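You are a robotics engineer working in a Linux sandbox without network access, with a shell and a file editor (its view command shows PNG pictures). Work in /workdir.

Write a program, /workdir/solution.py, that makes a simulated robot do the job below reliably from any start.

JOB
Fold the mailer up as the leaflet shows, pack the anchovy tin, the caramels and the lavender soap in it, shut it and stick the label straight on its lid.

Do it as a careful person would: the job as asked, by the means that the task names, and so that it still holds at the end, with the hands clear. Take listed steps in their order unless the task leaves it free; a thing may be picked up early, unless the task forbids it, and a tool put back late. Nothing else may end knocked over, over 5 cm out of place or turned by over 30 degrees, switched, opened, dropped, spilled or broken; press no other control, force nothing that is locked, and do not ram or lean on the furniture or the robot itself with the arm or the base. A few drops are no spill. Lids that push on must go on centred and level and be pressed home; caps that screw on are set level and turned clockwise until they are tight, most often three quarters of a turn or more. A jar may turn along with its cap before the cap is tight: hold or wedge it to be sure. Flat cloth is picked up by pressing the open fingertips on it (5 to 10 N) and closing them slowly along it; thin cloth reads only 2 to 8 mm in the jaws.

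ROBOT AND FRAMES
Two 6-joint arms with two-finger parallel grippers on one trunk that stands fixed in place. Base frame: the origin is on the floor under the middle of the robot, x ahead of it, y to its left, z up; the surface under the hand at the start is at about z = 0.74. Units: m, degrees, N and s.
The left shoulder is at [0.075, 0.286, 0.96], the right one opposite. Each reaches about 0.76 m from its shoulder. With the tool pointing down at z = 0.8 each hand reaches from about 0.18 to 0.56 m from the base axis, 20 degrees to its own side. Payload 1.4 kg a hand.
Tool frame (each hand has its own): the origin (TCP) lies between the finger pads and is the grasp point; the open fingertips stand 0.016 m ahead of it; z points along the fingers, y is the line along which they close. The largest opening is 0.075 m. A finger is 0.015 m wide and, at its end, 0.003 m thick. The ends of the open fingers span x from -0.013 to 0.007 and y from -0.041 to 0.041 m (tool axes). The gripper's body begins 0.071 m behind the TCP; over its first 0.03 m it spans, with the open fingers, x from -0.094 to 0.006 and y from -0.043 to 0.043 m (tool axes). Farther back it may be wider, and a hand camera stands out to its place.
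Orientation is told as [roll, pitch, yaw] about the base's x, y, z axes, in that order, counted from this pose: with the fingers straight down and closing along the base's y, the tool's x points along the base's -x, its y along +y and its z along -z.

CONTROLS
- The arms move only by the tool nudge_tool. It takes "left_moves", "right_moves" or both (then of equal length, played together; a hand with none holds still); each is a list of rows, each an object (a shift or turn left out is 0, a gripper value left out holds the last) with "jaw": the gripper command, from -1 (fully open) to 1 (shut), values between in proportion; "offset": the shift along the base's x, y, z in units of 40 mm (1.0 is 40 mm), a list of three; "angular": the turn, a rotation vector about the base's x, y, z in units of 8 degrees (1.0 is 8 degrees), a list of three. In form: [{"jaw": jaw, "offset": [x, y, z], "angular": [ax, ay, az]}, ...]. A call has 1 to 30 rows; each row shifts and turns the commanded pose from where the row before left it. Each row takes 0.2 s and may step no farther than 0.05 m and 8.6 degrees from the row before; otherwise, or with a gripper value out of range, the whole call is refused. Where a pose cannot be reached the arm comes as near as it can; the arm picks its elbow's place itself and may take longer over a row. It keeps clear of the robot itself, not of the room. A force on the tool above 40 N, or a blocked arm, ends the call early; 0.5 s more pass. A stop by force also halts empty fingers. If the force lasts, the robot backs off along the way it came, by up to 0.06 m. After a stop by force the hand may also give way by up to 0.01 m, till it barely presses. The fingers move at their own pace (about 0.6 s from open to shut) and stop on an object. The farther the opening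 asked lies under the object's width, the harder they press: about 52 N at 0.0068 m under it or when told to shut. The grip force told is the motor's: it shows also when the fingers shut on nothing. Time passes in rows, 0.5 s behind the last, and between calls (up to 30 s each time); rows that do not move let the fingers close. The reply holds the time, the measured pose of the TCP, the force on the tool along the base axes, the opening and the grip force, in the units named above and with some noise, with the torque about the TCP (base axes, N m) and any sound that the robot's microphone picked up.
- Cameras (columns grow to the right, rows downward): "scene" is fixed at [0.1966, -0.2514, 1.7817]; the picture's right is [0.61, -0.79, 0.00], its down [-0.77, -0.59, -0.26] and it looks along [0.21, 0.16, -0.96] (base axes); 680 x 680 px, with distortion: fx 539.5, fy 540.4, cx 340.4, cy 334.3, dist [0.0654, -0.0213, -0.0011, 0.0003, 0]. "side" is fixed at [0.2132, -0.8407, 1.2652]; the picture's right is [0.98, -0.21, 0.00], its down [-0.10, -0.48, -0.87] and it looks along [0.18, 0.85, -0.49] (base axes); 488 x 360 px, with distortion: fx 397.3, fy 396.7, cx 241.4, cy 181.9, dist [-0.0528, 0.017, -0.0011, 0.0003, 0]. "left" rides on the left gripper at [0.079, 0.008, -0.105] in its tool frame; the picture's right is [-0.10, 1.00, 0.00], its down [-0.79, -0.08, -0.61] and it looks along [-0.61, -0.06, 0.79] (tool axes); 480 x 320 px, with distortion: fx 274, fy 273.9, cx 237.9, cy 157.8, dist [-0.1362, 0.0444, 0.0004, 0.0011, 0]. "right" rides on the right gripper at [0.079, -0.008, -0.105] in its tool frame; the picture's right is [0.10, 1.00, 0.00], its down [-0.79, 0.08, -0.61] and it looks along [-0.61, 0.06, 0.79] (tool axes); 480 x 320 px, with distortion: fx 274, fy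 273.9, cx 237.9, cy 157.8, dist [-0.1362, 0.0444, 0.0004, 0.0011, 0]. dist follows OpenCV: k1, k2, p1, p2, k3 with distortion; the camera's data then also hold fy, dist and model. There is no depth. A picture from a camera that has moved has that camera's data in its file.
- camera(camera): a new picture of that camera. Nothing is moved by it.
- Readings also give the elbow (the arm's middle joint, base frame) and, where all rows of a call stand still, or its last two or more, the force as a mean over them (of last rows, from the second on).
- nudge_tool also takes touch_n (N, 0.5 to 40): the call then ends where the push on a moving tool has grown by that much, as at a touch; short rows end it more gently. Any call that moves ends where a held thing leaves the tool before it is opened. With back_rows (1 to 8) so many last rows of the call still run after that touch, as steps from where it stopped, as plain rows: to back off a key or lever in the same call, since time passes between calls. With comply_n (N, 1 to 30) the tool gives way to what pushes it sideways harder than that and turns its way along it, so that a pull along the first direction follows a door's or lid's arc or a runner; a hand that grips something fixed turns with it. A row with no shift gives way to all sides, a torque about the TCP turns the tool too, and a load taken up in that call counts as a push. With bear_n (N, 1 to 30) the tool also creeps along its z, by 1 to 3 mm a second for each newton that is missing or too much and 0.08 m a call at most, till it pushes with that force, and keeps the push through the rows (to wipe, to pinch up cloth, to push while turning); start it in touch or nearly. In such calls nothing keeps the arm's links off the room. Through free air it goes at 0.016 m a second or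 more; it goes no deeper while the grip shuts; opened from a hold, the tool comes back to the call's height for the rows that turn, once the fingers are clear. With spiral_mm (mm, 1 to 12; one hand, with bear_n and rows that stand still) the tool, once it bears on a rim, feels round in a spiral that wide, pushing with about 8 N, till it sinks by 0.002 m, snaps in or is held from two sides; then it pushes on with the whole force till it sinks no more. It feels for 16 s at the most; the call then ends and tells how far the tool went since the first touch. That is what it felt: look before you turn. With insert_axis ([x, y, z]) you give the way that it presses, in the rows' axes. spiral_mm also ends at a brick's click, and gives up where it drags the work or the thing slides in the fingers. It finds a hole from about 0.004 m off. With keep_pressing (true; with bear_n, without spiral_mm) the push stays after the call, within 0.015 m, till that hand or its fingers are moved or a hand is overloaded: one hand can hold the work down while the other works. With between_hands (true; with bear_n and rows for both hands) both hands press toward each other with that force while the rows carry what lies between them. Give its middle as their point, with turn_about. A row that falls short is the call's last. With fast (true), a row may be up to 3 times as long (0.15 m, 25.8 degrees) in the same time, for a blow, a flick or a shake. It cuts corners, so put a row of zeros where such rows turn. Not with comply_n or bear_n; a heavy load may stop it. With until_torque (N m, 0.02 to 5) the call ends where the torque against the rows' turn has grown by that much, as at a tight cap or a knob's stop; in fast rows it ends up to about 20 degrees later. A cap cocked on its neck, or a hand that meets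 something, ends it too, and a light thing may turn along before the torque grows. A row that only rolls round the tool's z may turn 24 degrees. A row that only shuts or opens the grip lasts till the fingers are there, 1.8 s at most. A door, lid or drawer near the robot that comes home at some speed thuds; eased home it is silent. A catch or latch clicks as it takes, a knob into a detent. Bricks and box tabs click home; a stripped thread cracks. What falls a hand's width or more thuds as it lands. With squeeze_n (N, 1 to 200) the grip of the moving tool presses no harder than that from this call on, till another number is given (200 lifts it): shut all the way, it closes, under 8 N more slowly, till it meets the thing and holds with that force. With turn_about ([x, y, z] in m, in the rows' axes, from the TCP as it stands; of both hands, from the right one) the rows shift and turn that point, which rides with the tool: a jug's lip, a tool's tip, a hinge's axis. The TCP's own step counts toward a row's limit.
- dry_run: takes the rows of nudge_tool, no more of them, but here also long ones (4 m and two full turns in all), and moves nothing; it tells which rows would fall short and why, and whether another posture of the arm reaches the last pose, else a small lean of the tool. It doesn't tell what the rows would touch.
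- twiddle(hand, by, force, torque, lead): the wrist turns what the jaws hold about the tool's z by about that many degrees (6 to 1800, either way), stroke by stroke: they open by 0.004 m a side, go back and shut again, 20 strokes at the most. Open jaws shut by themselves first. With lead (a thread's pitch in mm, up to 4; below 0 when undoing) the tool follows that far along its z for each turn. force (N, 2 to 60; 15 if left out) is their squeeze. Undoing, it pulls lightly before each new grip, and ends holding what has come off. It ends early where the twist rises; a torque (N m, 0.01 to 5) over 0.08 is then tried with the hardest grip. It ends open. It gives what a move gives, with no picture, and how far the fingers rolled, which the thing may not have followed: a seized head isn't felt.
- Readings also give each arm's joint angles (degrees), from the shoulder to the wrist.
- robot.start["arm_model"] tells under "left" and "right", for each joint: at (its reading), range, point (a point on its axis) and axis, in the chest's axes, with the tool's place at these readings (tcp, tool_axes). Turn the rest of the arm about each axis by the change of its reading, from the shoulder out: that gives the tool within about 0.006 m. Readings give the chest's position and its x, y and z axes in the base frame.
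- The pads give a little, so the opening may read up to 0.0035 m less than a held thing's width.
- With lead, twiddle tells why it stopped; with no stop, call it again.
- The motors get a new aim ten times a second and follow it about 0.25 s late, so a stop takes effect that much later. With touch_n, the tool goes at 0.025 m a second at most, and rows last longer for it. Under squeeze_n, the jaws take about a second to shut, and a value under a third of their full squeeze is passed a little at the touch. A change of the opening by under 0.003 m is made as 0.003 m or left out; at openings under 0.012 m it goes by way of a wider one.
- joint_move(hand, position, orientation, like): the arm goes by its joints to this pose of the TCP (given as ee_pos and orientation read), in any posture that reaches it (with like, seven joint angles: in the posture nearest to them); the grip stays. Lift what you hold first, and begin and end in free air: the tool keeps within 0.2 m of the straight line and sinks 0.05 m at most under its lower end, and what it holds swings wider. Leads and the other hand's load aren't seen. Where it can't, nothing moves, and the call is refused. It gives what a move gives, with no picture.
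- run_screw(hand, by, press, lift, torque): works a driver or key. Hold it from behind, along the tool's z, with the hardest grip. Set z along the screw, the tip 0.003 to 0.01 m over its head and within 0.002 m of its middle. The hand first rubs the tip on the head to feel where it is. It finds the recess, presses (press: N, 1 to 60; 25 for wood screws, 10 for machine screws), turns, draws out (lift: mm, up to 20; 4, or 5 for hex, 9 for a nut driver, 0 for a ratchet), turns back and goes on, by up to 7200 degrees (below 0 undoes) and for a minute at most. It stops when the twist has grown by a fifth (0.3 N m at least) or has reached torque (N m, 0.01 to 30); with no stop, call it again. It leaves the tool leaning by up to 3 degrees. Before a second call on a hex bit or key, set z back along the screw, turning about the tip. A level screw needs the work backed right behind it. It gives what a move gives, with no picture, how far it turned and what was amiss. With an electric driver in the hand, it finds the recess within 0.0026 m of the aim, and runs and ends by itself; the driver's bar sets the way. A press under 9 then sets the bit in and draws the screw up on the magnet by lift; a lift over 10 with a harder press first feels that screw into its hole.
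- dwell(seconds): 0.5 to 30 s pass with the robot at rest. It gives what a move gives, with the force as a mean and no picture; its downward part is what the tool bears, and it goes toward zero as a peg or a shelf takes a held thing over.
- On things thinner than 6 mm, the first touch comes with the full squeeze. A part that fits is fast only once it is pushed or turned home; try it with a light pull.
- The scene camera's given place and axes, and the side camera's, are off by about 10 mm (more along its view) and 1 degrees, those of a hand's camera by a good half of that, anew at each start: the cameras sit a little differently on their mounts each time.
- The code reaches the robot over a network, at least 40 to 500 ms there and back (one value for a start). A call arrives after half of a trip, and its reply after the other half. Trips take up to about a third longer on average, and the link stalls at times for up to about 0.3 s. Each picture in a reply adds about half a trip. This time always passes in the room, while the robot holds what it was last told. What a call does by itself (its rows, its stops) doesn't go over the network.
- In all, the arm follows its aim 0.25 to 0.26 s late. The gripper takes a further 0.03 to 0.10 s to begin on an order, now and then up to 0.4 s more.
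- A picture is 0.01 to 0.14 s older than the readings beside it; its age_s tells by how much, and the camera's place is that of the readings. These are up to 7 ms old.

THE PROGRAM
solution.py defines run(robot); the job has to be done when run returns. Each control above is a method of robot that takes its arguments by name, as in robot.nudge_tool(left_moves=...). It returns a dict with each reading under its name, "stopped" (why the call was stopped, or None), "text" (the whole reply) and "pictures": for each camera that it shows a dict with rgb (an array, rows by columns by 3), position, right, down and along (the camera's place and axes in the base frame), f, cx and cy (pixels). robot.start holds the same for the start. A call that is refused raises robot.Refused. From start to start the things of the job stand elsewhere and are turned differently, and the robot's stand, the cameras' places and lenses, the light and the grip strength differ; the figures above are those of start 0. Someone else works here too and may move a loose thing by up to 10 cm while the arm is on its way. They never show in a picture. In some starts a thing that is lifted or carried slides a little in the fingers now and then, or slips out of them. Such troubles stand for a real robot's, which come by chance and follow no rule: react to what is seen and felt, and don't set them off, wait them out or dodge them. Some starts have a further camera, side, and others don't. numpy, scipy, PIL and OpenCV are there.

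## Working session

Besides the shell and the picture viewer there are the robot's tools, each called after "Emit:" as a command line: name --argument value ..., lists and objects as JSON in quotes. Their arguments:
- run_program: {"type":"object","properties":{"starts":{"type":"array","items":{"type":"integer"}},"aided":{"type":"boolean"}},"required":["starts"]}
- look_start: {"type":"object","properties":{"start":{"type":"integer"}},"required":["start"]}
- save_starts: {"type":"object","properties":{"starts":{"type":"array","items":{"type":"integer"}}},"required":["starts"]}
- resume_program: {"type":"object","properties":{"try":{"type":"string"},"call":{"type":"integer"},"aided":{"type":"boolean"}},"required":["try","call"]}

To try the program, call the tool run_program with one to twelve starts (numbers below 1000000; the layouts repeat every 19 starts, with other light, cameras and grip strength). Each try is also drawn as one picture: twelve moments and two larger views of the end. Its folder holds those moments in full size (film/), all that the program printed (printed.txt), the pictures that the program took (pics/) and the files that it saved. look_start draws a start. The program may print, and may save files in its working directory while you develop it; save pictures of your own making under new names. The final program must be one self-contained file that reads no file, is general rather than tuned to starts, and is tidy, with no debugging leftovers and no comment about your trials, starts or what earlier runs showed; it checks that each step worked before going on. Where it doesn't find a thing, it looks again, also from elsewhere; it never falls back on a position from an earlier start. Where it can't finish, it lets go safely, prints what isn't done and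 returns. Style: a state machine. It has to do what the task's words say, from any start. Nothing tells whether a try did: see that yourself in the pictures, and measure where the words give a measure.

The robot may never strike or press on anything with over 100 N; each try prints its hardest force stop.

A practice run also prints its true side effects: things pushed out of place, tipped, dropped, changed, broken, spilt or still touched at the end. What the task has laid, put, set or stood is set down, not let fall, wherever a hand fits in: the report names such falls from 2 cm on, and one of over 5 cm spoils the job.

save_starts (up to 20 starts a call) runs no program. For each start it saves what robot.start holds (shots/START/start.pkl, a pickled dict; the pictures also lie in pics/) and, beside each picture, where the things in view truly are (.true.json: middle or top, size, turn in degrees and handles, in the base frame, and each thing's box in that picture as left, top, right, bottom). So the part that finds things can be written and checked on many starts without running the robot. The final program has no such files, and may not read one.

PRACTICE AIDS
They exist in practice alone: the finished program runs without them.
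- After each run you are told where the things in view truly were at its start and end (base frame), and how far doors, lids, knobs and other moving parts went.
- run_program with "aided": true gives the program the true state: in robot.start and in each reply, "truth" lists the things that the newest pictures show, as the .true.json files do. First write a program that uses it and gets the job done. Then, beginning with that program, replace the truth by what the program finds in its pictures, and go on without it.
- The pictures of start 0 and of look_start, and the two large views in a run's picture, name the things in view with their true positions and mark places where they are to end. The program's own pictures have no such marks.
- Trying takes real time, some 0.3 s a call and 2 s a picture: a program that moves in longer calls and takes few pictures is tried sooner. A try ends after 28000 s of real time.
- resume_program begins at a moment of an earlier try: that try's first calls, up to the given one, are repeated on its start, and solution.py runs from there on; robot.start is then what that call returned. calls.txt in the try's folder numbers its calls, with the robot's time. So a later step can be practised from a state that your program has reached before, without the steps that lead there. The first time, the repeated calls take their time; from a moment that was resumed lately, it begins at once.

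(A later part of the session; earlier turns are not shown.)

Emit:
run_program --starts '[23,24,19,76,33,64,38,39,42,45,48,56]' --aided true

```text
start 23: the program ran to its end; ended at 2953 s after 1954 calls; force stops 0; side effects: none; picture: runs/103_start23/film.png
truly, at the start (base frame, m): mailer middle [0.262, 0.04, 0.741], turned -99.0 degrees; anchovy tin middle [0.199, 0.458, 0.749], turned -31.0 degrees; mailer inside top [0.266, 0.039, 0.743], turned -99.0 degrees; caramels middle [0.388, 0.367, 0.749], turned 9.0 degrees; lavender soap middle [0.271, -0.293, 0.749], turned 42.0 degrees; label middle [0.389, -0.264, 0.815], turned -83.0 degrees; mailer left outer wall middle [0.283, 0.168, 0.741], turned to -0.0 degrees (shut 90.0, open 0.0); mailer left wall top middle [0.289, 0.202, 0.741], turned to 0.0 degrees (shut 90.0, open 0.0); label feeder middle [0.426, -0.26, 0.777], turned -83.0 degrees; mailer left inner wall middle [0.295, 0.236, 0.741], turned to 0.0 degrees (shut 90.0, open 0.0); mailer left back ear middle [0.37, 0.145, 0.741], turned to 0.0 degrees (shut 90.0, open 0.0); mailer left front ear middle [0.194, 0.174, 0.741], turned to -0.0 degrees (shut 90.0, open 0.0); mailer back wall middle [0.352, 0.025, 0.741], turned to -0.0 degrees (shut 90.0, open 0.0); mailer front wall middle [0.173, 0.055, 0.741], turned to 0.0 degrees (shut 90.0, open 0.0); mailer left lid wing middle [0.458, 0.119, 0.741], turned to 0.0 degrees (shut 90.0, open 0.0); mailer lid middle [0.439, 0.011, 0.741], turned to -0.0 degrees (shut 90.0, open 0.0)
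truly, at the end (base frame, m): label middle [0.328, -0.134, 0.741], turned 110.0 degrees; label feeder middle [0.426, -0.26, 0.777], turned -83.0 degrees; mailer left wall top middle [0.352, 0.078, 0.804], turned to 93.6 degrees (shut 90.0, open 0.0); mailer left outer wall middle [0.351, 0.081, 0.773], turned to 89.6 degrees (shut 90.0, open 0.0); mailer left lid wing middle [0.356, 0.071, 0.779], turned to 89.1 degrees (shut 90.0, open 0.0); mailer left inner wall middle [0.354, 0.075, 0.773], turned to 85.8 degrees (shut 90.0, open 0.0); mailer right wall top middle [0.428, -0.097, 0.804], turned to 93.9 degrees (shut 90.0, open 0.0); mailer right outer wall middle [0.429, -0.1, 0.773], turned to 89.6 degrees (shut 90.0, open 0.0); mailer right lid wing middle [0.425, -0.089, 0.779], turned to 89.0 degrees (shut 90.0, open 0.0); mailer right inner wall middle [0.426, -0.093, 0.773], turned to 85.5 degrees (shut 90.0, open 0.0); mailer front wall middle [0.336, -0.033, 0.773], turned to 89.3 degrees (shut 90.0, open 0.0); mailer tuck flap middle [0.338, -0.032, 0.772], turned to 88.4 degrees (shut 90.0, open 0.0); mailer lid middle [0.39, -0.009, 0.802], turned to 91.2 degrees (shut 90.0, open 0.0); mailer back wall middle [0.444, 0.014, 0.773], turned to 91.1 degrees (shut 90.0, open 0.0)
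truly, parts that move: mailer left outer wall turns from 90 (shut) to 0 (open) degrees: -0 at the start, -0 to 90.4 on the way, 89.6 at the end; mailer left wall top turns from 90 (shut) to 0 (open) degrees: 0 at the start, -0.4 to 98.1 on the way, 93.6 at the end; mailer left inner wall turns from 90 (shut) to 0 (open) degrees: 0 at the start, 0 to 110.7 on the way, 85.8 at the end; mailer left back ear turns from 90 (shut) to 0 (open) degrees: 0 at the start, -33.9 to 137.7 on the way, 89.5 at the end; mailer left front ear turns from 90 (shut) to 0 (open) degrees: -0 at the start, -45.5 to 141.6 on the way, 89.5 at the end; mailer back wall turns from 90 (shut) to 0 (open) degrees: -0 at the start, -0 to 99.7 on the way, 91.1 at the end; mailer front wall turns from 90 (shut) to 0 (open) degrees: 0 at the start, 0 to 151.5 on the way, 89.3 at the end; mailer left lid wing turns from 90 (shut) to 0 (open) degrees: 0 at the start, -6.3 to 152.6 on the way, 89.1 at the end

start 24: the program ran to its end; ended at 1787 s after 1280 calls; force stops 0; side effects: none; picture: runs/103_start24/film.png
truly, at the start (base frame, m): mailer middle [0.387, -0.059, 0.741], turned -102.0 degrees; anchovy tin middle [0.393, 0.273, 0.749], turned -74.0 degrees; mailer inside top [0.391, -0.06, 0.743], turned -102.0 degrees; caramels middle [0.613, 0.199, 0.749], turned 107.0 degrees; lavender soap middle [0.326, -0.37, 0.749], turned 77.0 degrees; label middle [0.448, -0.416, 0.815], turned -95.0 degrees; mailer right front ear middle [0.274, -0.159, 0.741], turned to -0.0 degrees (shut 90.0, open 0.0); mailer right outer wall middle [0.359, -0.186, 0.741], turned to -0.0 degrees (shut 90.0, open 0.0); mailer right wall top middle [0.352, -0.22, 0.741], turned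 to 0.0 degrees (shut 90.0, open 0.0); mailer right inner wall middle [0.345, -0.254, 0.741], turned to 0.0 degrees (shut 90.0, open 0.0); mailer front wall middle [0.299, -0.04, 0.741], turned to 0.0 degrees (shut 90.0, open 0.0); mailer left front ear middle [0.326, 0.078, 0.741], turned to -0.0 degrees (shut 90.0, open 0.0); mailer right back ear middle [0.448, -0.197, 0.741], turned to 0.0 degrees (shut 90.0, open 0.0); mailer left outer wall middle [0.415, 0.068, 0.741], turned to -0.0 degrees (shut 90.0, open 0.0); mailer left wall top middle [0.422, 0.102, 0.741], turned to 0.0 degrees (shut 90.0, open 0.0); mailer back wall middle [0.476, -0.079, 0.741], turned to -0.0 degrees (shut 90.0, open 0.0)
truly, at the end (base frame, m): label middle [0.38, -0.021, 0.804], turned -91.0 degrees; mailer left wall top middle [0.388, 0.096, 0.804], turned to 93.7 degrees (shut 90.0, open 0.0); mailer right wall top middle [0.384, -0.094, 0.804], turned to 92.9 degrees (shut 90.0, open 0.0); mailer left outer wall middle [0.388, 0.099, 0.773], turned to 89.6 degrees (shut 90.0, open 0.0); mailer right outer wall middle [0.384, -0.098, 0.773], turned to 89.6 degrees (shut 90.0, open 0.0); mailer left inner wall middle [0.387, 0.092, 0.773], turned to 85.7 degrees (shut 90.0, open 0.0); mailer left lid wing middle [0.388, 0.086, 0.779], turned to 94.2 degrees (shut 90.0, open 0.0); mailer right inner wall middle [0.384, -0.091, 0.773], turned to 86.4 degrees (shut 90.0, open 0.0); mailer right lid wing middle [0.385, -0.085, 0.779], turned to 92.4 degrees (shut 90.0, open 0.0); label feeder middle [0.484, -0.419, 0.777], turned -95.0 degrees; mailer lid middle [0.386, 0.001, 0.802], turned to 91.2 degrees (shut 90.0, open 0.0); mailer front wall middle [0.326, 0.002, 0.773],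 turned to 89.3 degrees (shut 90.0, open 0.0); mailer back wall middle [0.444, 0.0, 0.773], turned to 91.1 degrees (shut 90.0, open 0.0)
truly, parts that move: mailer right front ear turns from 90 (shut) to 0 (open) degrees: -0 at the start, -58.9 to 140 on the way, 89.5 at the end; mailer right outer wall turns from 90 (shut) to 0 (open) degrees: -0 at the start, -0 to 90.4 on the way, 89.6 at the end; mailer right wall top turns from 90 (shut) to 0 (open) degrees: 0 at the start, -1 to 97.8 on the way, 92.9 at the end; mailer right inner wall turns from 90 (shut) to 0 (open) degrees: 0 at the start, 0 to 109.9 on the way, 86.4 at the end; mailer front wall turns from 90 (shut) to 0 (open) degrees: 0 at the start, 0 to 155.1 on the way, 89.3 at the end; mailer left front ear turns from 90 (shut) to 0 (open) degrees: -0 at the start, -58.9 to 141.6 on the way, 89.5 at the end; mailer right back ear turns from 90 (shut) to 0 (open) degrees: 0 at the start, -31.7 to 139 on the way, 89.5 at the end; mailer left outer wall turns from 90 (shut) to 0 (open) degrees: -0 at the start, -0 to 90.4 on the way, 89.6 at the end

start 19: the program ran to its end; ended at 3149 s after 1898 calls; force stops 1, the hardest at 40 N; side effects: none; picture: runs/103_start19/film.png
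truly, at the start (base frame, m): mailer middle [0.416, -0.055, 0.741], turned -89.0 degrees; anchovy tin middle [0.647, 0.217, 0.749], turned 6.0 degrees; mailer inside top [0.42, -0.055, 0.743], turned -89.0 degrees; caramels middle [0.363, 0.35, 0.749], turned -70.0 degrees; lavender soap middle [0.34, -0.371, 0.749], turned -23.0 degrees; label middle [0.469, -0.357, 0.815], turned -68.0 degrees; mailer right front ear middle [0.329, -0.178, 0.741], turned to -0.0 degrees (shut 90.0, open 0.0); mailer front wall middle [0.326, -0.057, 0.741], turned to 0.0 degrees (shut 90.0, open 0.0); mailer right outer wall middle [0.418, -0.185, 0.741], turned to -0.0 degrees (shut 90.0, open 0.0); mailer right wall top middle [0.419, -0.22, 0.741], turned to 0.0 degrees (shut 90.0, open 0.0); mailer right inner wall middle [0.42, -0.254, 0.741], turned to 0.0 degrees (shut 90.0, open 0.0); mailer right back ear middle [0.507, -0.174, 0.741], turned to 0.0 degrees (shut 90.0, open 0.0); mailer left front ear middle [0.324, 0.064, 0.741], turned to -0.0 degrees (shut 90.0, open 0.0); label feeder middle [0.503, -0.344, 0.777], turned -68.0 degrees; mailer back wall middle [0.507, -0.053, 0.741], turned to -0.0 degrees (shut 90.0, open 0.0); mailer left outer wall middle [0.413, 0.075, 0.741], turned to -0.0 degrees (shut 90.0, open 0.0)
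truly, at the end (base frame, m): label middle [0.454, -0.034, 0.806], turned -160.0 degrees; mailer left wall top middle [0.348, 0.075, 0.804], turned to 93.0 degrees (shut 90.0, open 0.0); mailer left outer wall middle [0.346, 0.078, 0.773], turned to 89.6 degrees (shut 90.0, open 0.0); mailer left lid wing middle [0.351, 0.068, 0.779], turned to 89.0 degrees (shut 90.0, open 0.0); mailer left inner wall middle [0.349, 0.071, 0.773], turned to 86.3 degrees (shut 90.0, open 0.0); mailer right wall top middle [0.425, -0.099, 0.804], turned to 92.7 degrees (shut 90.0, open 0.0); mailer right outer wall middle [0.426, -0.102, 0.773], turned to 89.6 degrees (shut 90.0, open 0.0); mailer right lid wing middle [0.422, -0.09, 0.779], turned to 93.2 degrees (shut 90.0, open 0.0); mailer right inner wall middle [0.423, -0.096, 0.773], turned to 86.6 degrees (shut 90.0, open 0.0); label feeder middle [0.503, -0.344, 0.777], turned -68.0 degrees; mailer front wall middle [0.332, -0.037, 0.773], turned to 89.3 degrees (shut 90.0, open 0.0); mailer tuck flap middle [0.335, -0.035, 0.772], turned to 88.3 degrees (shut 90.0, open 0.0); mailer lid middle [0.387, -0.012, 0.802], turned to 91.3 degrees (shut 90.0, open 0.0); mailer back wall middle [0.44, 0.011, 0.773], turned to 91.0 degrees (shut 90.0, open 0.0)
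truly, parts that move: mailer right front ear turns from 90 (shut) to 0 (open) degrees: -0 at the start, -29 to 141.6 on the way, 89.5 at the end; mailer front wall turns from 90 (shut) to 0 (open) degrees: 0 at the start, -0.3 to 147.3 on the way, 89.3 at the end; mailer right outer wall turns from 90 (shut) to 0 (open) degrees: -0 at the start, -0 to 90.4 on the way, 89.6 at the end; mailer right wall top turns from 90 (shut) to 0 (open) degrees: 0 at the start, -0.1 to 97.6 on the way, 92.7 at the end; mailer right inner wall turns from 90 (shut) to 0 (open) degrees: 0 at the start, 0 to 110.2 on the way, 86.6 at the end; mailer right back ear turns from 90 (shut) to 0 (open) degrees: 0 at the start, -28.6 to 140.3 on the way, 89.5 at the end; mailer left front ear turns from 90 (shut) to 0 (open) degrees: -0 at the start, -29 to 143 on the way, 89.5 at the end; mailer back wall turns from 90 (shut) to 0 (open) degrees: -0 at the start, -0 to 100.3 on the way, 91 at the end

start 76: the program ran to its end; ended at 2411 s after 1480 calls; force stops 0; side effects: none; picture: runs/103_start76/film.png
truly, at the start (base frame, m): mailer middle [0.416, -0.055, 0.741], turned -89.0 degrees; anchovy tin middle [0.647, 0.217, 0.749], turned 6.0 degrees; mailer inside top [0.42, -0.055, 0.743], turned -89.0 degrees; caramels middle [0.363, 0.35, 0.749], turned -70.0 degrees; lavender soap middle [0.34, -0.371, 0.749], turned -23.0 degrees; label middle [0.469, -0.357, 0.815], turned -68.0 degrees; mailer left front ear middle [0.324, 0.064, 0.741], turned to -0.0 degrees (shut 90.0, open 0.0); mailer right front ear middle [0.329, -0.178, 0.741], turned to -0.0 degrees (shut 90.0, open 0.0); mailer front wall middle [0.326, -0.057, 0.741], turned to 0.0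 degrees (shut 90.0, open 0.0); mailer left outer wall middle [0.413, 0.075, 0.741], turned to -0.0 degrees (shut 90.0, open 0.0); mailer left wall top middle [0.413, 0.11, 0.741], turned to 0.0 degrees (shut 90.0, open 0.0); mailer right outer wall middle [0.418, -0.185, 0.741], turned to -0.0 degrees (shut 90.0, open 0.0); mailer left inner wall middle [0.412, 0.144, 0.741], turned to 0.0 degrees (shut 90.0, open 0.0); mailer right wall top middle [0.419, -0.22, 0.741], turned to 0.0 degrees (shut 90.0, open 0.0); mailer right inner wall middle [0.42, -0.254, 0.741], turned to 0.0 degrees (shut 90.0, open 0.0); mailer left back ear middle [0.503, 0.068, 0.741], turned to 0.0 degrees (shut 90.0, open 0.0)
truly, at the end (base frame, m): mailer middle [0.406, -0.012, 0.741], turned -76.0 degrees; anchovy tin middle [0.394, 0.044, 0.752], turned 9.0 degrees; mailer inside top [0.41, -0.011, 0.743], turned -76.0 degrees; caramels middle [0.407, -0.013, 0.752], turned -169.0 degrees; lavender soap middle [0.425, -0.07, 0.752], turned 14.0 degrees; label middle [0.461, -0.037, 0.812], turned -49.0 degrees; mailer left wall top middle [0.382, 0.08, 0.804], turned to 94.0 degrees (shut 90.0, open 0.0); mailer left lid wing middle [0.38, 0.071, 0.815], turned to 90.6 degrees (shut 90.0, open 0.0); mailer left outer wall middle [0.382, 0.083, 0.773], turned to 89.6 degrees (shut 90.0, open 0.0); mailer left inner wall middle [0.383, 0.076, 0.773], turned to 85.3 degrees (shut 90.0, open 0.0); mailer right lid wing middle [0.424, -0.097, 0.815], turned to 91.2 degrees (shut 90.0, open 0.0); mailer right wall top middle [0.43, -0.104, 0.804], turned to 92.8 degrees (shut 90.0, open 0.0); mailer right outer wall middle [0.431, -0.108, 0.773], turned to 89.6 degrees (shut 90.0, open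 0.0); label feeder middle [0.503, -0.344, 0.777], turned -68.0 degrees; mailer right inner wall middle [0.429, -0.101, 0.773], turned to 86.6 degrees (shut 90.0, open 0.0); mailer tuck flap middle [0.342, -0.029, 0.854], turned to 52.3 degrees (shut 90.0, open 0.0)
truly, parts that move: mailer left front ear turns from 90 (shut) to 0 (open) degrees: -0 at the start, -28.9 to 142.4 on the way, 89.5 at the end; mailer right front ear turns from 90 (shut) to 0 (open) degrees: -0 at the start, -28.9 to 140.8 on the way, 89.5 at the end; mailer front wall turns from 90 (shut) to 0 (open) degrees: 0 at the start, 0 to 147.3 on the way, 90.7 at the end; mailer left outer wall turns from 90 (shut) to 0 (open) degrees: -0 at the start, -0 to 90.4 on the way, 89.6 at the end; mailer left wall top turns from 90 (shut) to 0 (open) degrees: 0 at the start, -0.1 to 98.2 on the way, 94 at the end; mailer right outer wall turns from 90 (shut) to 0 (open) degrees: -0 at the start, -0 to 90.4 on the way, 89.6 at the end; mailer left inner wall turns from 90 (shut) to 0 (open) degrees: 0 at the start, 0 to 107 on the way, 85.3 at the end; mailer right wall top turns from 90 (shut) to 0 (open) degrees: 0 at the start, -0.3 to 97.7 on the way, 92.8 at the end

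start 33: the program ran to its end; ended at 1799 s after 1161 calls; force stops 0; side effects: none; picture: runs/103_start33/film.png
truly, at the start (base frame, m): mailer middle [0.396, 0.078, 0.741], turned -107.0 degrees; anchovy tin middle [0.443, 0.373, 0.749], turned -145.0 degrees; mailer inside top [0.4, 0.077, 0.743], turned -107.0 degrees; caramels middle [0.598, 0.279, 0.749], turned 106.0 degrees; lavender soap middle [0.349, -0.236, 0.749], turned -80.0 degrees; label middle [0.589, -0.28, 0.815], turned -95.0 degrees; mailer right inner wall middle [0.337, -0.112, 0.741], turned to 0.0 degrees (shut 90.0, open 0.0); mailer right wall top middle [0.347, -0.079, 0.741], turned to 0.0 degrees (shut 90.0, open 0.0); mailer right outer wall middle [0.358, -0.046, 0.741], turned to -0.0 degrees (shut 90.0, open 0.0); mailer right front ear middle [0.275, -0.011, 0.741], turned to -0.0 degrees (shut 90.0, open 0.0); mailer right back ear middle [0.445, -0.064, 0.741], turned to 0.0 degrees (shut 90.0, open 0.0); mailer front wall middle [0.31, 0.105, 0.741], turned to 0.0 degrees (shut 90.0, open 0.0); mailer right lid wing middle [0.536, -0.08, 0.741], turned to 0.0 degrees (shut 90.0, open 0.0); mailer back wall middle [0.483, 0.052, 0.741], turned to -0.0 degrees (shut 90.0, open 0.0); mailer lid middle [0.568, 0.025, 0.741], turned to -0.0 degrees (shut 90.0, open 0.0); mailer left front ear middle [0.347, 0.221, 0.741], turned to -0.0 degrees (shut 90.0, open 0.0)
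truly, at the end (base frame, m): mailer middle [0.399, -0.009, 0.741], turned -91.0 degrees; label middle [0.402, -0.032, 0.804], turned -90.0 degrees; mailer left wall top middle [0.4, 0.087, 0.804], turned to 93.0 degrees (shut 90.0, open 0.0); mailer right wall top middle [0.398, -0.104, 0.804], turned to 92.4 degrees (shut 90.0, open 0.0); mailer left outer wall middle [0.4, 0.09, 0.773], turned to 89.6 degrees (shut 90.0, open 0.0); mailer right outer wall middle [0.398, -0.107, 0.773], turned to 89.6 degrees (shut 90.0, open 0.0); mailer left inner wall middle [0.4, 0.083, 0.773], turned to 86.4 degrees (shut 90.0, open 0.0); mailer left lid wing middle [0.401, 0.076, 0.779], turned to 95.4 degrees (shut 90.0, open 0.0); mailer right inner wall middle [0.398, -0.1, 0.773], turned to 86.9 degrees (shut 90.0, open 0.0); mailer right lid wing middle [0.399, -0.095, 0.779], turned to 92.5 degrees (shut 90.0, open 0.0); mailer lid middle [0.4, -0.009, 0.802], turned to 91.2 degrees (shut 90.0, open 0.0); mailer front wall middle [0.34, -0.008, 0.773], turned to 89.3 degrees (shut 90.0, open 0.0); mailer tuck flap middle [0.343, -0.008, 0.772], turned to 88.4 degrees (shut 90.0, open 0.0); mailer back wall middle [0.458, -0.009, 0.773], turned to 91.1 degrees (shut 90.0, open 0.0); label feeder middle [0.626, -0.283, 0.777], turned -95.0 degrees
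truly, parts that move: mailer right inner wall turns from 90 (shut) to 0 (open) degrees: 0 at the start, 0 to 110.6 on the way, 86.9 at the end; mailer right wall top turns from 90 (shut) to 0 (open) degrees: 0 at the start, 0 to 95.4 on the way, 92.4 at the end; mailer right outer wall turns from 90 (shut) to 0 (open) degrees: -0 at the start, -0 to 90.4 on the way, 89.6 at the end; mailer right front ear turns from 90 (shut) to 0 (open) degrees: -0 at the start, -27.9 to 140.6 on the way, 89.5 at the end; mailer right back ear turns from 90 (shut) to 0 (open) degrees: 0 at the start, -29.9 to 138.2 on the way, 89.5 at the end; mailer front wall turns from 90 (shut) to 0 (open) degrees: 0 at the start, 0 to 146.7 on the way, 89.3 at the end; mailer right lid wing turns from 90 (shut) to 0 (open) degrees: 0 at the start, 0 to 155.6 on the way, 92.5 at the end; mailer back wall turns from 90 (shut) to 0 (open) degrees: -0 at the start, -0 to 100 on the way, 91.1 at the end

start 64: the program ran to its end; ended at 1970 s after 1074 calls; force stops 1, the hardest at 46 N; side effects: none; picture: runs/103_start64/film.png
truly, at the start (base frame, m): mailer middle [0.38, 0.076, 0.741], turned -93.0 degrees; anchovy tin middle [0.377, 0.377, 0.749], turned 27.0 degrees; mailer inside top [0.384, 0.076, 0.743], turned -93.0 degrees; caramels middle [0.592, 0.329, 0.749], turned -65.0 degrees; lavender soap middle [0.614, -0.124, 0.749], turned -94.0 degrees; label middle [0.432, -0.218, 0.815], turned -64.0 degrees; mailer left front ear middle [0.296, 0.201, 0.742], turned to 0.0 degrees (shut 90.0, open 0.0); mailer front wall middle [0.289, 0.08, 0.741], turned to -0.0 degrees (shut 90.0, open 0.0); mailer right front ear middle [0.285, -0.041, 0.741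], turned to -0.0 degrees (shut 90.0, open 0.0); mailer left outer wall middle [0.385, 0.206, 0.742], turned to 0.0 degrees (shut 90.0, open 0.0); mailer left wall top middle [0.387, 0.241, 0.742], turned to -0.0 degrees (shut 90.0, open 0.0); mailer right wall top middle [0.372, -0.089, 0.741], turned to -0.0 degrees (shut 90.0, open 0.0); mailer right outer wall middle [0.374, -0.054, 0.741], turned to 0.0 degrees (shut 90.0, open 0.0); mailer right inner wall middle [0.37, -0.123, 0.741], turned to -0.0 degrees (shut 90.0, open 0.0); mailer left inner wall middle [0.389, 0.275, 0.742], turned to -0.0 degrees (shut 90.0, open 0.0); mailer left back ear middle [0.474, 0.193, 0.742], turned to 0.0 degrees (shut 90.0, open 0.0)
truly, at the end (base frame, m): mailer middle [0.358, 0.169, 0.742], turned -84.0 degrees; anchovy tin middle [0.384, 0.531, 0.749], turned 27.0 degrees; mailer inside top [0.362, 0.169, 0.743], turned -84.0 degrees; caramels middle [0.508, 0.479, 0.749], turned -61.0 degrees; lavender soap middle [0.614, -0.124, 0.749], turned -94.0 degrees; label middle [0.432, -0.218, 0.815], turned -64.0 degrees; mailer right wall top middle [0.373, 0.033, 0.795], turned to 37.9 degrees (shut 90.0, open 0.0); mailer left inner wall middle [0.336, 0.367, 0.742], turned to 0.1 degrees (shut 90.0, open 0.0); mailer left lid wing middle [0.414, 0.286, 0.862], turned to -1.5 degrees (shut 90.0, open 0.0); mailer right inner wall middle [0.369, 0.063, 0.805], turned to 77.5 degrees (shut 90.0, open 0.0); mailer left wall top middle [0.34, 0.333, 0.742], turned to 0.6 degrees (shut 90.0, open 0.0); mailer right front ear middle [0.333, 0.068, 0.774], turned to 84.4 degrees (shut 90.0, open 0.0); mailer right lid wing middle [0.438, 0.066, 0.862], turned to 0.1 degrees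 (shut 90.0, open 0.0); mailer right outer wall middle [0.371, 0.052, 0.767], turned to 52.2 degrees (shut 90.0, open 0.0); mailer left front ear middle [0.312, 0.263, 0.774], turned to 82.0 degrees (shut 90.0, open 0.0); mailer left outer wall middle [0.344, 0.298, 0.741], turned to -0.0 degrees (shut 90.0, open 0.0)
truly, parts that move: mailer left front ear turns from 90 (shut) to 0 (open) degrees: 0 at the start, -18.8 to 140.1 on the way, 82 at the end; mailer front wall turns from 90 (shut) to 0 (open) degrees: -0 at the start, -0.1 to 144.7 on the way, 84.9 at the end; mailer right front ear turns from 90 (shut) to 0 (open) degrees: -0 at the start, -18.8 to 142.4 on the way, 84.4 at the end; mailer left outer wall turns from 90 (shut) to 0 (open) degrees: 0 at the start, 0 to 3.1 on the way, -0 at the end; mailer left wall top turns from 90 (shut) to 0 (open) degrees: -0 at the start, -0.2 to 0.6 on the way, 0.6 at the end; mailer right wall top turns from 90 (shut) to 0 (open) degrees: -0 at the start, -2.5 to 69.2 on the way, 37.9 at the end; mailer right outer wall turns from 90 (shut) to 0 (open) degrees: 0 at the start, 0 to 91 on the way, 52.2 at the end; mailer right inner wall turns from 90 (shut) to 0 (open) degrees: -0 at the start, -0 to 139.6 on the way, 77.5 at the end

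start 38: the program ran to its end; ended at 1833 s after 1305 calls; force stops 1, the hardest at 40 N; side effects: none; picture: runs/103_start38/film.png
truly, at the start (base frame, m): mailer middle [0.416, -0.055, 0.741], turned -89.0 degrees; anchovy tin middle [0.647, 0.217, 0.749], turned 6.0 degrees; mailer inside top [0.42, -0.055, 0.743], turned -89.0 degrees; caramels middle [0.363, 0.35, 0.749], turned -70.0 degrees; lavender soap middle [0.34, -0.371, 0.749], turned -23.0 degrees; label middle [0.469, -0.357, 0.815], turned -68.0 degrees; mailer left front ear middle [0.324, 0.064, 0.741], turned to -0.0 degrees (shut 90.0, open 0.0); mailer right front ear middle [0.329, -0.178, 0.741], turned to -0.0 degrees (shut 90.0, open 0.0); mailer front wall middle [0.326, -0.057, 0.741], turned to 0.0 degrees (shut 90.0, open 0.0); mailer right outer wall middle [0.418, -0.185, 0.741], turned to -0.0 degrees (shut 90.0, open 0.0); mailer left outer wall middle [0.413, 0.075, 0.741], turned to -0.0 degrees (shut 90.0, open 0.0); mailer left wall top middle [0.413, 0.11, 0.741], turned to 0.0 degrees (shut 90.0, open 0.0); mailer right wall top middle [0.419, -0.22, 0.741], turned to 0.0 degrees (shut 90.0, open 0.0); mailer left inner wall middle [0.412, 0.144, 0.741], turned to 0.0 degrees (shut 90.0, open 0.0); mailer right inner wall middle [0.42, -0.254, 0.741], turned to 0.0 degrees (shut 90.0, open 0.0); mailer right back ear middle [0.507, -0.174, 0.741], turned to 0.0 degrees (shut 90.0, open 0.0)
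truly, at the end (base frame, m): label middle [0.435, -0.04, 0.805], turned -76.0 degrees; mailer left wall top middle [0.349, 0.073, 0.804], turned to 93.4 degrees (shut 90.0, open 0.0); mailer left outer wall middle [0.347, 0.077, 0.773], turned to 89.6 degrees (shut 90.0, open 0.0); mailer left inner wall middle [0.35, 0.07, 0.773], turned to 85.9 degrees (shut 90.0, open 0.0); mailer left lid wing middle [0.353, 0.065, 0.779], turned to 93.4 degrees (shut 90.0, open 0.0); mailer right wall top middle [0.42, -0.103, 0.804], turned to 92.9 degrees (shut 90.0, open 0.0); mailer right outer wall middle [0.422, -0.106, 0.773], turned to 89.6 degrees (shut 90.0, open 0.0); mailer right lid wing middle [0.418, -0.095, 0.779], turned to 89.0 degrees (shut 90.0, open 0.0); mailer right inner wall middle [0.419, -0.099, 0.773], turned to 86.5 degrees (shut 90.0, open 0.0); label feeder middle [0.503, -0.344, 0.777], turned -68.0 degrees; mailer front wall middle [0.33, -0.037, 0.773], turned to 89.4 degrees (shut 90.0, open 0.0); mailer tuck flap middle [0.332, -0.036, 0.772], turned to 88.2 degrees (shut 90.0, open 0.0); mailer lid middle [0.385, -0.015, 0.802], turned to 91.4 degrees (shut 90.0, open 0.0); mailer back wall middle [0.439, 0.007, 0.773], turned to 90.9 degrees (shut 90.0, open 0.0)
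truly, parts that move: mailer left front ear turns from 90 (shut) to 0 (open) degrees: -0 at the start, -28.4 to 143.7 on the way, 89.5 at the end; mailer right front ear turns from 90 (shut) to 0 (open) degrees: -0 at the start, -28.4 to 141.7 on the way, 89.5 at the end; mailer front wall turns from 90 (shut) to 0 (open) degrees: 0 at the start, 0 to 147.2 on the way, 89.4 at the end; mailer right outer wall turns from 90 (shut) to 0 (open) degrees: -0 at the start, -0 to 90.4 on the way, 89.6 at the end; mailer left outer wall turns from 90 (shut) to 0 (open) degrees: -0 at the start, -0 to 90.4 on the way, 89.6 at the end; mailer left wall top turns from 90 (shut) to 0 (open) degrees: 0 at the start, -0.7 to 98.1 on the way, 93.4 at the end; mailer right wall top turns from 90 (shut) to 0 (open) degrees: 0 at the start, -0.1 to 97.3 on the way, 92.9 at the end; mailer left inner wall turns from 90 (shut) to 0 (open) degrees: 0 at the start, 0 to 108.2 on the way, 85.9 at the end

start 39: the program ran to its end; ended at 3364 s after 2241 calls; force stops 1, the hardest at 43 N; side effects: none; picture: runs/103_start39/film.png
truly, at the start (base frame, m): mailer middle [0.272, 0.178, 0.741], turned -104.0 degrees; anchovy tin middle [0.459, 0.404, 0.749], turned -3.0 degrees; mailer inside top [0.275, 0.177, 0.743], turned -104.0 degrees; caramels middle [0.498, 0.548, 0.749], turned -111.0 degrees; lavender soap middle [0.343, -0.112, 0.749], turned -152.0 degrees; label middle [0.464, -0.121, 0.815], turned -120.0 degrees; mailer right inner wall middle [0.223, -0.015, 0.741], turned to 0.0 degrees (shut 90.0, open 0.0); mailer right wall top middle [0.232, 0.018, 0.741], turned to 0.0 degrees (shut 90.0, open 0.0); mailer right outer wall middle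 [0.24, 0.052, 0.741], turned to -0.0 degrees (shut 90.0, open 0.0); mailer right back ear middle [0.329, 0.039, 0.741], turned to 0.0 degrees (shut 90.0, open 0.0); mailer right front ear middle [0.156, 0.082, 0.741], turned to -0.0 degrees (shut 90.0, open 0.0); mailer left inner wall middle [0.32, 0.371, 0.741], turned to 0.0 degrees (shut 90.0, open 0.0); mailer right lid wing middle [0.42, 0.028, 0.741], turned to 0.0 degrees (shut 90.0, open 0.0); mailer left wall top middle [0.311, 0.338, 0.741], turned to 0.0 degrees (shut 90.0, open 0.0); mailer left outer wall middle [0.303, 0.304, 0.741], turned to -0.0 degrees (shut 90.0, open 0.0); mailer back wall middle [0.36, 0.156, 0.741], turned to -0.0 degrees (shut 90.0, open 0.0)
truly, at the end (base frame, m): label middle [0.391, 0.034, 0.804], turned -96.0 degrees; mailer right wall top middle [0.383, -0.039, 0.804], turned to 92.4 degrees (shut 90.0, open 0.0); mailer left wall top middle [0.404, 0.15, 0.804], turned to 93.3 degrees (shut 90.0, open 0.0); mailer right outer wall middle [0.383, -0.042, 0.773], turned to 89.6 degrees (shut 90.0, open 0.0); mailer right inner wall middle [0.384, -0.035, 0.773], turned to 87.0 degrees (shut 90.0, open 0.0); mailer right lid wing middle [0.385, -0.031, 0.779], turned to 90.7 degrees (shut 90.0, open 0.0); mailer left outer wall middle [0.404, 0.154, 0.773], turned to 89.6 degrees (shut 90.0, open 0.0); label feeder middle [0.496, -0.139, 0.777], turned -120.0 degrees; mailer left inner wall middle [0.403, 0.147, 0.773], turned to 86.1 degrees (shut 90.0, open 0.0); mailer left lid wing middle [0.403, 0.141, 0.779], turned to 92.3 degrees (shut 90.0, open 0.0); mailer lid middle [0.394, 0.056, 0.802], turned to 91.1 degrees (shut 90.0, open 0.0); mailer front wall middle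 [0.334, 0.062, 0.773], turned to 89.2 degrees (shut 90.0, open 0.0); mailer tuck flap middle [0.337, 0.062, 0.772], turned to 88.5 degrees (shut 90.0, open 0.0); mailer back wall middle [0.452, 0.049, 0.773], turned to 91.2 degrees (shut 90.0, open 0.0); leaflet middle [0.742, 0.198, 0.873], turned -80.0 degrees
truly, parts that move: mailer right inner wall turns from 90 (shut) to 0 (open) degrees: 0 at the start, -0.1 to 110.5 on the way, 87 at the end; mailer right wall top turns from 90 (shut) to 0 (open) degrees: 0 at the start, 0 to 97.6 on the way, 92.4 at the end; mailer right outer wall turns from 90 (shut) to 0 (open) degrees: -0 at the start, -0 to 90.4 on the way, 89.6 at the end; mailer right back ear turns from 90 (shut) to 0 (open) degrees: 0 at the start, -29.1 to 138 on the way, 89.5 at the end; mailer right front ear turns from 90 (shut) to 0 (open) degrees: -0 at the start, -27.3 to 141.2 on the way, 89.5 at the end; mailer left inner wall turns from 90 (shut) to 0 (open) degrees: 0 at the start, 0 to 107.2 on the way, 86.1 at the end; mailer right lid wing turns from 90 (shut) to 0 (open) degrees: 0 at the start, -6 to 152.7 on the way, 90.7 at the end; mailer left wall top turns from 90 (shut) to 0 (open) degrees: 0 at the start, -0.4 to 98.2 on the way, 93.3 at the end

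start 42: the program ran to its end; ended at 2201 s after 1471 calls; force stops 2, the hardest at 40 N; side effects: none; picture: runs/103_start42/film.png
truly, at the start (base frame, m): mailer middle [0.262, 0.04, 0.741], turned -99.0 degrees; anchovy tin middle [0.199, 0.458, 0.749], turned -31.0 degrees; mailer inside top [0.266, 0.039, 0.743], turned -99.0 degrees; caramels middle [0.388, 0.367, 0.749], turned 9.0 degrees; lavender soap middle [0.271, -0.293, 0.749], turned 42.0 degrees; label middle [0.389, -0.264, 0.815], turned -83.0 degrees; mailer right outer wall middle [0.241, -0.088, 0.741], turned to -0.0 degrees (shut 90.0, open 0.0); mailer right back ear middle [0.33, -0.094, 0.741], turned to 0.0 degrees (shut 90.0, open 0.0); mailer right wall top middle [0.235, -0.123, 0.741], turned to 0.0 degrees (shut 90.0, open 0.0); mailer right inner wall middle [0.23, -0.157, 0.741], turned to 0.0 degrees (shut 90.0, open 0.0); mailer back wall middle [0.352, 0.025, 0.741], turned to -0.0 degrees (shut 90.0, open 0.0); mailer right front ear middle [0.154, -0.065, 0.741], turned to -0.0 degrees (shut 90.0, open 0.0); mailer left outer wall middle [0.283, 0.168, 0.741], turned to -0.0 degrees (shut 90.0, open 0.0); mailer left wall top middle [0.289, 0.202, 0.741], turned to 0.0 degrees (shut 90.0, open 0.0); mailer front wall middle [0.173, 0.055, 0.741], turned to 0.0 degrees (shut 90.0, open 0.0); mailer left inner wall middle [0.295, 0.236, 0.741], turned to 0.0 degrees (shut 90.0, open 0.0)
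truly, at the end (base frame, m): label middle [0.424, -0.104, 0.804], turned -88.0 degrees; label feeder middle [0.426, -0.26, 0.777], turned -83.0 degrees; mailer left wall top middle [0.385, 0.024, 0.804], turned to 93.5 degrees (shut 90.0, open 0.0); mailer right wall top middle [0.426, -0.162, 0.804], turned to 92.9 degrees (shut 90.0, open 0.0); mailer left outer wall middle [0.385, 0.028, 0.773], turned to 89.6 degrees (shut 90.0, open 0.0); mailer left lid wing middle [0.388, 0.017, 0.779], turned to 89.0 degrees (shut 90.0, open 0.0); mailer left inner wall middle [0.386, 0.021, 0.773], turned to 85.8 degrees (shut 90.0, open 0.0); mailer right outer wall middle [0.426, -0.165, 0.773], turned to 89.6 degrees (shut 90.0, open 0.0); mailer right lid wing middle [0.425, -0.153, 0.779], turned to 90.1 degrees (shut 90.0, open 0.0); mailer right inner wall middle [0.425, -0.158, 0.773], turned to 86.4 degrees (shut 90.0, open 0.0); mailer front wall middle [0.348, -0.081, 0.773], turned to 89.4 degrees (shut 90.0, open 0.0); mailer tuck flap middle [0.35, -0.081, 0.772], turned to 88.2 degrees (shut 90.0, open 0.0); mailer lid middle [0.406, -0.068, 0.802], turned to 91.3 degrees (shut 90.0, open 0.0); mailer back wall middle [0.463, -0.056, 0.773], turned to 91.0 degrees (shut 90.0, open 0.0); leaflet middle [0.707, -0.012, 0.873], turned -84.0 degrees
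truly, parts that move: mailer right outer wall turns from 90 (shut) to 0 (open) degrees: -0 at the start, -0 to 90.5 on the way, 89.6 at the end; mailer right back ear turns from 90 (shut) to 0 (open) degrees: 0 at the start, -27.8 to 137.7 on the way, 89.5 at the end; mailer right wall top turns from 90 (shut) to 0 (open) degrees: 0 at the start, -0.1 to 97.4 on the way, 92.9 at the end; mailer right inner wall turns from 90 (shut) to 0 (open) degrees: 0 at the start, 0 to 110 on the way, 86.4 at the end; mailer back wall turns from 90 (shut) to 0 (open) degrees: -0 at the start, -0 to 99.4 on the way, 91 at the end; mailer right front ear turns from 90 (shut) to 0 (open) degrees: -0 at the start, -27.9 to 142.3 on the way, 89.5 at the end; mailer left outer wall turns from 90 (shut) to 0 (open) degrees: -0 at the start, -0 to 90.4 on the way, 89.6 at the end; mailer left wall top turns from 90 (shut) to 0 (open) degrees: 0 at the start, -0.2 to 98.2 on the way, 93.5 at the end

start 45: the program ran to its end; ended at 2411 s after 1620 calls; force stops 0; side effects: none; picture: runs/103_start45/film.png
truly, at the start (base frame, m): mailer middle [0.38, 0.076, 0.741], turned -93.0 degrees; anchovy tin middle [0.377, 0.377, 0.749], turned 27.0 degrees; mailer inside top [0.384, 0.076, 0.743], turned -93.0 degrees; caramels middle [0.592, 0.329, 0.749], turned -65.0 degrees; lavender soap middle [0.614, -0.124, 0.749], turned -94.0 degrees; label middle [0.432, -0.218, 0.815], turned -64.0 degrees; mailer left front ear middle [0.296, 0.201, 0.742], turned to 0.0 degrees (shut 90.0, open 0.0); mailer left wall top middle [0.387, 0.241, 0.742], turned to -0.0 degrees (shut 90.0, open 0.0); mailer left inner wall middle [0.389, 0.275, 0.742], turned to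 -0.0 degrees (shut 90.0, open 0.0); mailer left outer wall middle [0.385, 0.206, 0.742], turned to 0.0 degrees (shut 90.0, open 0.0); mailer front wall middle [0.289, 0.08, 0.741], turned to -0.0 degrees (shut 90.0, open 0.0); mailer left back ear middle [0.474, 0.193, 0.742], turned to 0.0 degrees (shut 90.0, open 0.0); mailer right front ear middle [0.285, -0.041, 0.741], turned to -0.0 degrees (shut 90.0, open 0.0); mailer right outer wall middle [0.374, -0.054, 0.741], turned to 0.0 degrees (shut 90.0, open 0.0); mailer right wall top middle [0.372, -0.089, 0.741], turned to -0.0 degrees (shut 90.0, open 0.0); mailer right inner wall middle [0.37, -0.123, 0.741], turned to -0.0 degrees (shut 90.0, open 0.0)
truly, at the end (base frame, m): mailer middle [0.394, -0.004, 0.741], turned -60.0 degrees; label middle [0.425, -0.013, 0.805], turned -41.0 degrees; mailer left wall top middle [0.347, 0.079, 0.804], turned to 93.1 degrees (shut 90.0, open 0.0); label feeder middle [0.463, -0.21, 0.777], turned -71.0 degrees; mailer left outer wall middle [0.345, 0.082, 0.773], turned to 89.6 degrees (shut 90.0, open 0.0); mailer left inner wall middle [0.349, 0.075, 0.773], turned to 86.2 degrees (shut 90.0, open 0.0); mailer left lid wing middle [0.352, 0.071, 0.779], turned to 92.0 degrees (shut 90.0, open 0.0); mailer right wall top middle [0.442, -0.087, 0.804], turned to 92.8 degrees (shut 90.0, open 0.0); mailer right outer wall middle [0.443, -0.089, 0.773], turned to 89.6 degrees (shut 90.0, open 0.0); mailer right lid wing middle [0.438, -0.079, 0.779], turned to 91.2 degrees (shut 90.0, open 0.0); mailer right inner wall middle [0.44, -0.083, 0.773], turned to 86.6 degrees (shut 90.0, open 0.0); mailer front wall middle [0.343, -0.033, 0.773], turned to 89.4 degrees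 (shut 90.0, open 0.0); mailer tuck flap middle [0.345, -0.032, 0.772], turned to 88.3 degrees (shut 90.0, open 0.0); mailer lid middle [0.395, -0.004, 0.802], turned to 91.3 degrees (shut 90.0, open 0.0); mailer back wall middle [0.445, 0.025, 0.773], turned to 91.0 degrees (shut 90.0, open 0.0)
truly, parts that move: mailer left front ear turns from 90 (shut) to 0 (open) degrees: 0 at the start, -29.2 to 143.5 on the way, 89.5 at the end; mailer left wall top turns from 90 (shut) to 0 (open) degrees: -0 at the start, -0.3 to 98.1 on the way, 93.1 at the end; mailer left inner wall turns from 90 (shut) to 0 (open) degrees: -0 at the start, -0 to 107.1 on the way, 86.2 at the end; mailer left outer wall turns from 90 (shut) to 0 (open) degrees: 0 at the start, 0 to 90.4 on the way, 89.6 at the end; mailer front wall turns from 90 (shut) to 0 (open) degrees: -0 at the start, -0.1 to 147.3 on the way, 89.4 at the end; mailer left back ear turns from 90 (shut) to 0 (open) degrees: 0 at the start, -34 to 141.5 on the way, 90 at the end; mailer right front ear turns from 90 (shut) to 0 (open) degrees: -0 at the start, -29.2 to 139.7 on the way, 89.5 at the end; mailer right outer wall turns from 90 (shut) to 0 (open) degrees: 0 at the start, 0 to 90.4 on the way, 89.6 at the end

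start 48: the program ran to its end; ended at 1782 s after 1204 calls; force stops 0; side effects: none; picture: runs/103_start48/film.png
truly, at the start (base frame, m): mailer middle [0.378, 0.157, 0.741], turned -87.0 degrees; anchovy tin middle [0.54, 0.411, 0.749], turned -138.0 degrees; mailer inside top [0.382, 0.158, 0.743], turned -87.0 degrees; caramels middle [0.525, 0.599, 0.749], turned 34.0 degrees; lavender soap middle [0.454, -0.16, 0.749], turned 96.0 degrees; label middle [0.571, -0.074, 0.815], turned -104.0 degrees; mailer left front ear middle [0.282, 0.273, 0.741], turned to -0.0 degrees (shut 90.0, open 0.0); mailer left wall top middle [0.368, 0.322, 0.741], turned to 0.0 degrees (shut 90.0, open 0.0); mailer left outer wall middle [0.37, 0.287, 0.741], turned to -0.0 degrees (shut 90.0, open 0.0); mailer left inner wall middle [0.366, 0.356, 0.741], turned to 0.0 degrees (shut 90.0, open 0.0); mailer left back ear middle [0.46, 0.284, 0.741], turned to 0.0 degrees (shut 90.0, open 0.0); mailer front wall middle [0.288, 0.152, 0.741], turned to 0.0 degrees (shut 90.0, open 0.0); mailer back wall middle [0.469, 0.163, 0.741], turned to -0.0 degrees (shut 90.0, open 0.0); mailer left lid wing middle [0.551, 0.278, 0.741], turned to 0.0 degrees (shut 90.0, open 0.0); mailer right front ear middle [0.296, 0.031, 0.741], turned to -0.0 degrees (shut 90.0, open 0.0); mailer lid middle [0.557, 0.168, 0.741], turned to -0.0 degrees (shut 90.0, open 0.0)
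truly, at the end (base frame, m): label middle [0.372, -0.076, 0.804], turned -100.0 degrees; mailer right wall top middle [0.36, -0.145, 0.804], turned to 93.2 degrees (shut 90.0, open 0.0); mailer left wall top middle [0.391, 0.042, 0.804], turned to 93.1 degrees (shut 90.0, open 0.0); mailer right outer wall middle [0.359, -0.149, 0.773], turned to 89.6 degrees (shut 90.0, open 0.0); mailer left outer wall middle [0.391, 0.046, 0.773], turned to 89.6 degrees (shut 90.0, open 0.0); mailer right inner wall middle [0.36, -0.142, 0.773], turned to 86.1 degrees (shut 90.0, open 0.0); mailer right lid wing middle [0.362, -0.137, 0.779], turned to 92.0 degrees (shut 90.0, open 0.0); mailer left inner wall middle [0.39, 0.039, 0.773], turned to 86.2 degrees (shut 90.0, open 0.0); mailer left lid wing middle [0.39, 0.033, 0.779], turned to 92.7 degrees (shut 90.0, open 0.0); mailer front wall middle [0.317, -0.042, 0.773], turned to 89.3 degrees (shut 90.0, open 0.0); mailer tuck flap middle [0.32, -0.042, 0.772], turned to 88.3 degrees (shut 90.0, open 0.0); mailer lid middle [0.376, -0.052, 0.802], turned to 91.3 degrees (shut 90.0, open 0.0); mailer back wall middle [0.433, -0.061, 0.773], turned to 91.0 degrees (shut 90.0, open 0.0); label feeder middle [0.607, -0.083, 0.777], turned -104.0 degrees
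truly, parts that move: mailer left front ear turns from 90 (shut) to 0 (open) degrees: -0 at the start, -36.3 to 141.6 on the way, 89.5 at the end; mailer left wall top turns from 90 (shut) to 0 (open) degrees: 0 at the start, 0 to 98.2 on the way, 93.1 at the end; mailer left outer wall turns from 90 (shut) to 0 (open) degrees: -0 at the start, -0 to 90.4 on the way, 89.6 at the end; mailer left inner wall turns from 90 (shut) to 0 (open) degrees: 0 at the start, 0 to 108 on the way, 86.2 at the end; mailer left back ear turns from 90 (shut) to 0 (open) degrees: 0 at the start, -30.1 to 142.8 on the way, 90 at the end; mailer front wall turns from 90 (shut) to 0 (open) degrees: 0 at the start, 0 to 149 on the way, 89.3 at the end; mailer back wall turns from 90 (shut) to 0 (open) degrees: -0 at the start, -0 to 100.2 on the way, 91 at the end; mailer left lid wing turns from 90 (shut) to 0 (open) degrees: 0 at the start, -1.5 to 156 on the way, 92.7 at the end

start 56: the program ran to its end; ended at 2064 s after 1395 calls; force stops 0; side effects: none; picture: runs/103_start56/film.png
truly, at the start (base frame, m): mailer middle [0.396, 0.134, 0.741], turned -99.0 degrees; anchovy tin middle [0.507, 0.402, 0.749], turned 10.0 degrees; mailer inside top [0.4, 0.133, 0.743], turned -99.0 degrees; caramels middle [0.603, 0.294, 0.749], turned 163.0 degrees; lavender soap middle [0.647, -0.117, 0.749], turned -95.0 degrees; label middle [0.402, -0.26, 0.815], turned -75.0 degrees; mailer left front ear middle [0.328, 0.268, 0.741], turned to -0.0 degrees (shut 90.0, open 0.0); mailer front wall middle [0.307, 0.149, 0.741], turned to 0.0 degrees (shut 90.0, open 0.0); mailer left outer wall middle [0.417, 0.262, 0.741], turned to -0.0 degrees (shut 90.0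, open 0.0); mailer left wall top middle [0.423, 0.297, 0.741], turned to 0.0 degrees (shut 90.0, open 0.0); mailer left inner wall middle [0.428, 0.331, 0.741], turned to 0.0 degrees (shut 90.0, open 0.0); label feeder middle [0.438, -0.251, 0.777], turned -75.0 degrees; mailer left back ear middle [0.504, 0.239, 0.741], turned to 0.0 degrees (shut 90.0, open 0.0); mailer back wall middle [0.485, 0.119, 0.741], turned to -0.0 degrees (shut 90.0, open 0.0); mailer right front ear middle [0.288, 0.029, 0.741], turned to -0.0 degrees (shut 90.0, open 0.0); mailer right outer wall middle [0.374, 0.006, 0.741], turned to -0.0 degrees (shut 90.0, open 0.0)
truly, at the end (base frame, m): label middle [0.46, -0.068, 0.806], turned -31.0 degrees; label feeder middle [0.438, -0.251, 0.777], turned -75.0 degrees; mailer left wall top middle [0.383, 0.033, 0.804], turned to 93.1 degrees (shut 90.0, open 0.0); mailer left outer wall middle [0.382, 0.036, 0.773], turned to 89.6 degrees (shut 90.0, open 0.0); mailer left lid wing middle [0.386, 0.025, 0.779], turned to 90.0 degrees (shut 90.0, open 0.0); mailer right wall top middle [0.425, -0.153, 0.804], turned to 92.9 degrees (shut 90.0, open 0.0); mailer left inner wall middle [0.384, 0.029, 0.773], turned to 86.2 degrees (shut 90.0, open 0.0); mailer right outer wall middle [0.426, -0.156, 0.773], turned to 89.6 degrees (shut 90.0, open 0.0); mailer right inner wall middle [0.424, -0.149, 0.773], turned to 86.4 degrees (shut 90.0, open 0.0); mailer lid middle [0.405, -0.06, 0.802], turned to 91.3 degrees (shut 90.0, open 0.0); mailer front wall middle [0.346, -0.073, 0.773], turned to 89.4 degrees (shut 90.0, open 0.0); mailer tuck flap middle [0.349, -0.072, 0.772], turned to 88.3 degrees (shut 90.0, open 0.0); mailer back wall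 middle [0.461, -0.047, 0.773], turned to 91.0 degrees (shut 90.0, open 0.0)
truly, parts that move: mailer left front ear turns from 90 (shut) to 0 (open) degrees: -0 at the start, -27.1 to 142.2 on the way, 89.5 at the end; mailer front wall turns from 90 (shut) to 0 (open) degrees: 0 at the start, 0 to 146.2 on the way, 89.4 at the end; mailer left outer wall turns from 90 (shut) to 0 (open) degrees: -0 at the start, -0 to 90.4 on the way, 89.6 at the end; mailer left wall top turns from 90 (shut) to 0 (open) degrees: 0 at the start, -0.1 to 98.4 on the way, 93.1 at the end; mailer left inner wall turns from 90 (shut) to 0 (open) degrees: 0 at the start, 0 to 107.8 on the way, 86.2 at the end; mailer left back ear turns from 90 (shut) to 0 (open) degrees: 0 at the start, -29.2 to 139.1 on the way, 89.5 at the end; mailer back wall turns from 90 (shut) to 0 (open) degrees: -0 at the start, -0 to 100.2 on the way, 91 at the end; mailer right front ear turns from 90 (shut) to 0 (open) degrees: -0 at the start, -27.1 to 141.2 on the way, 89.5 at the end
```

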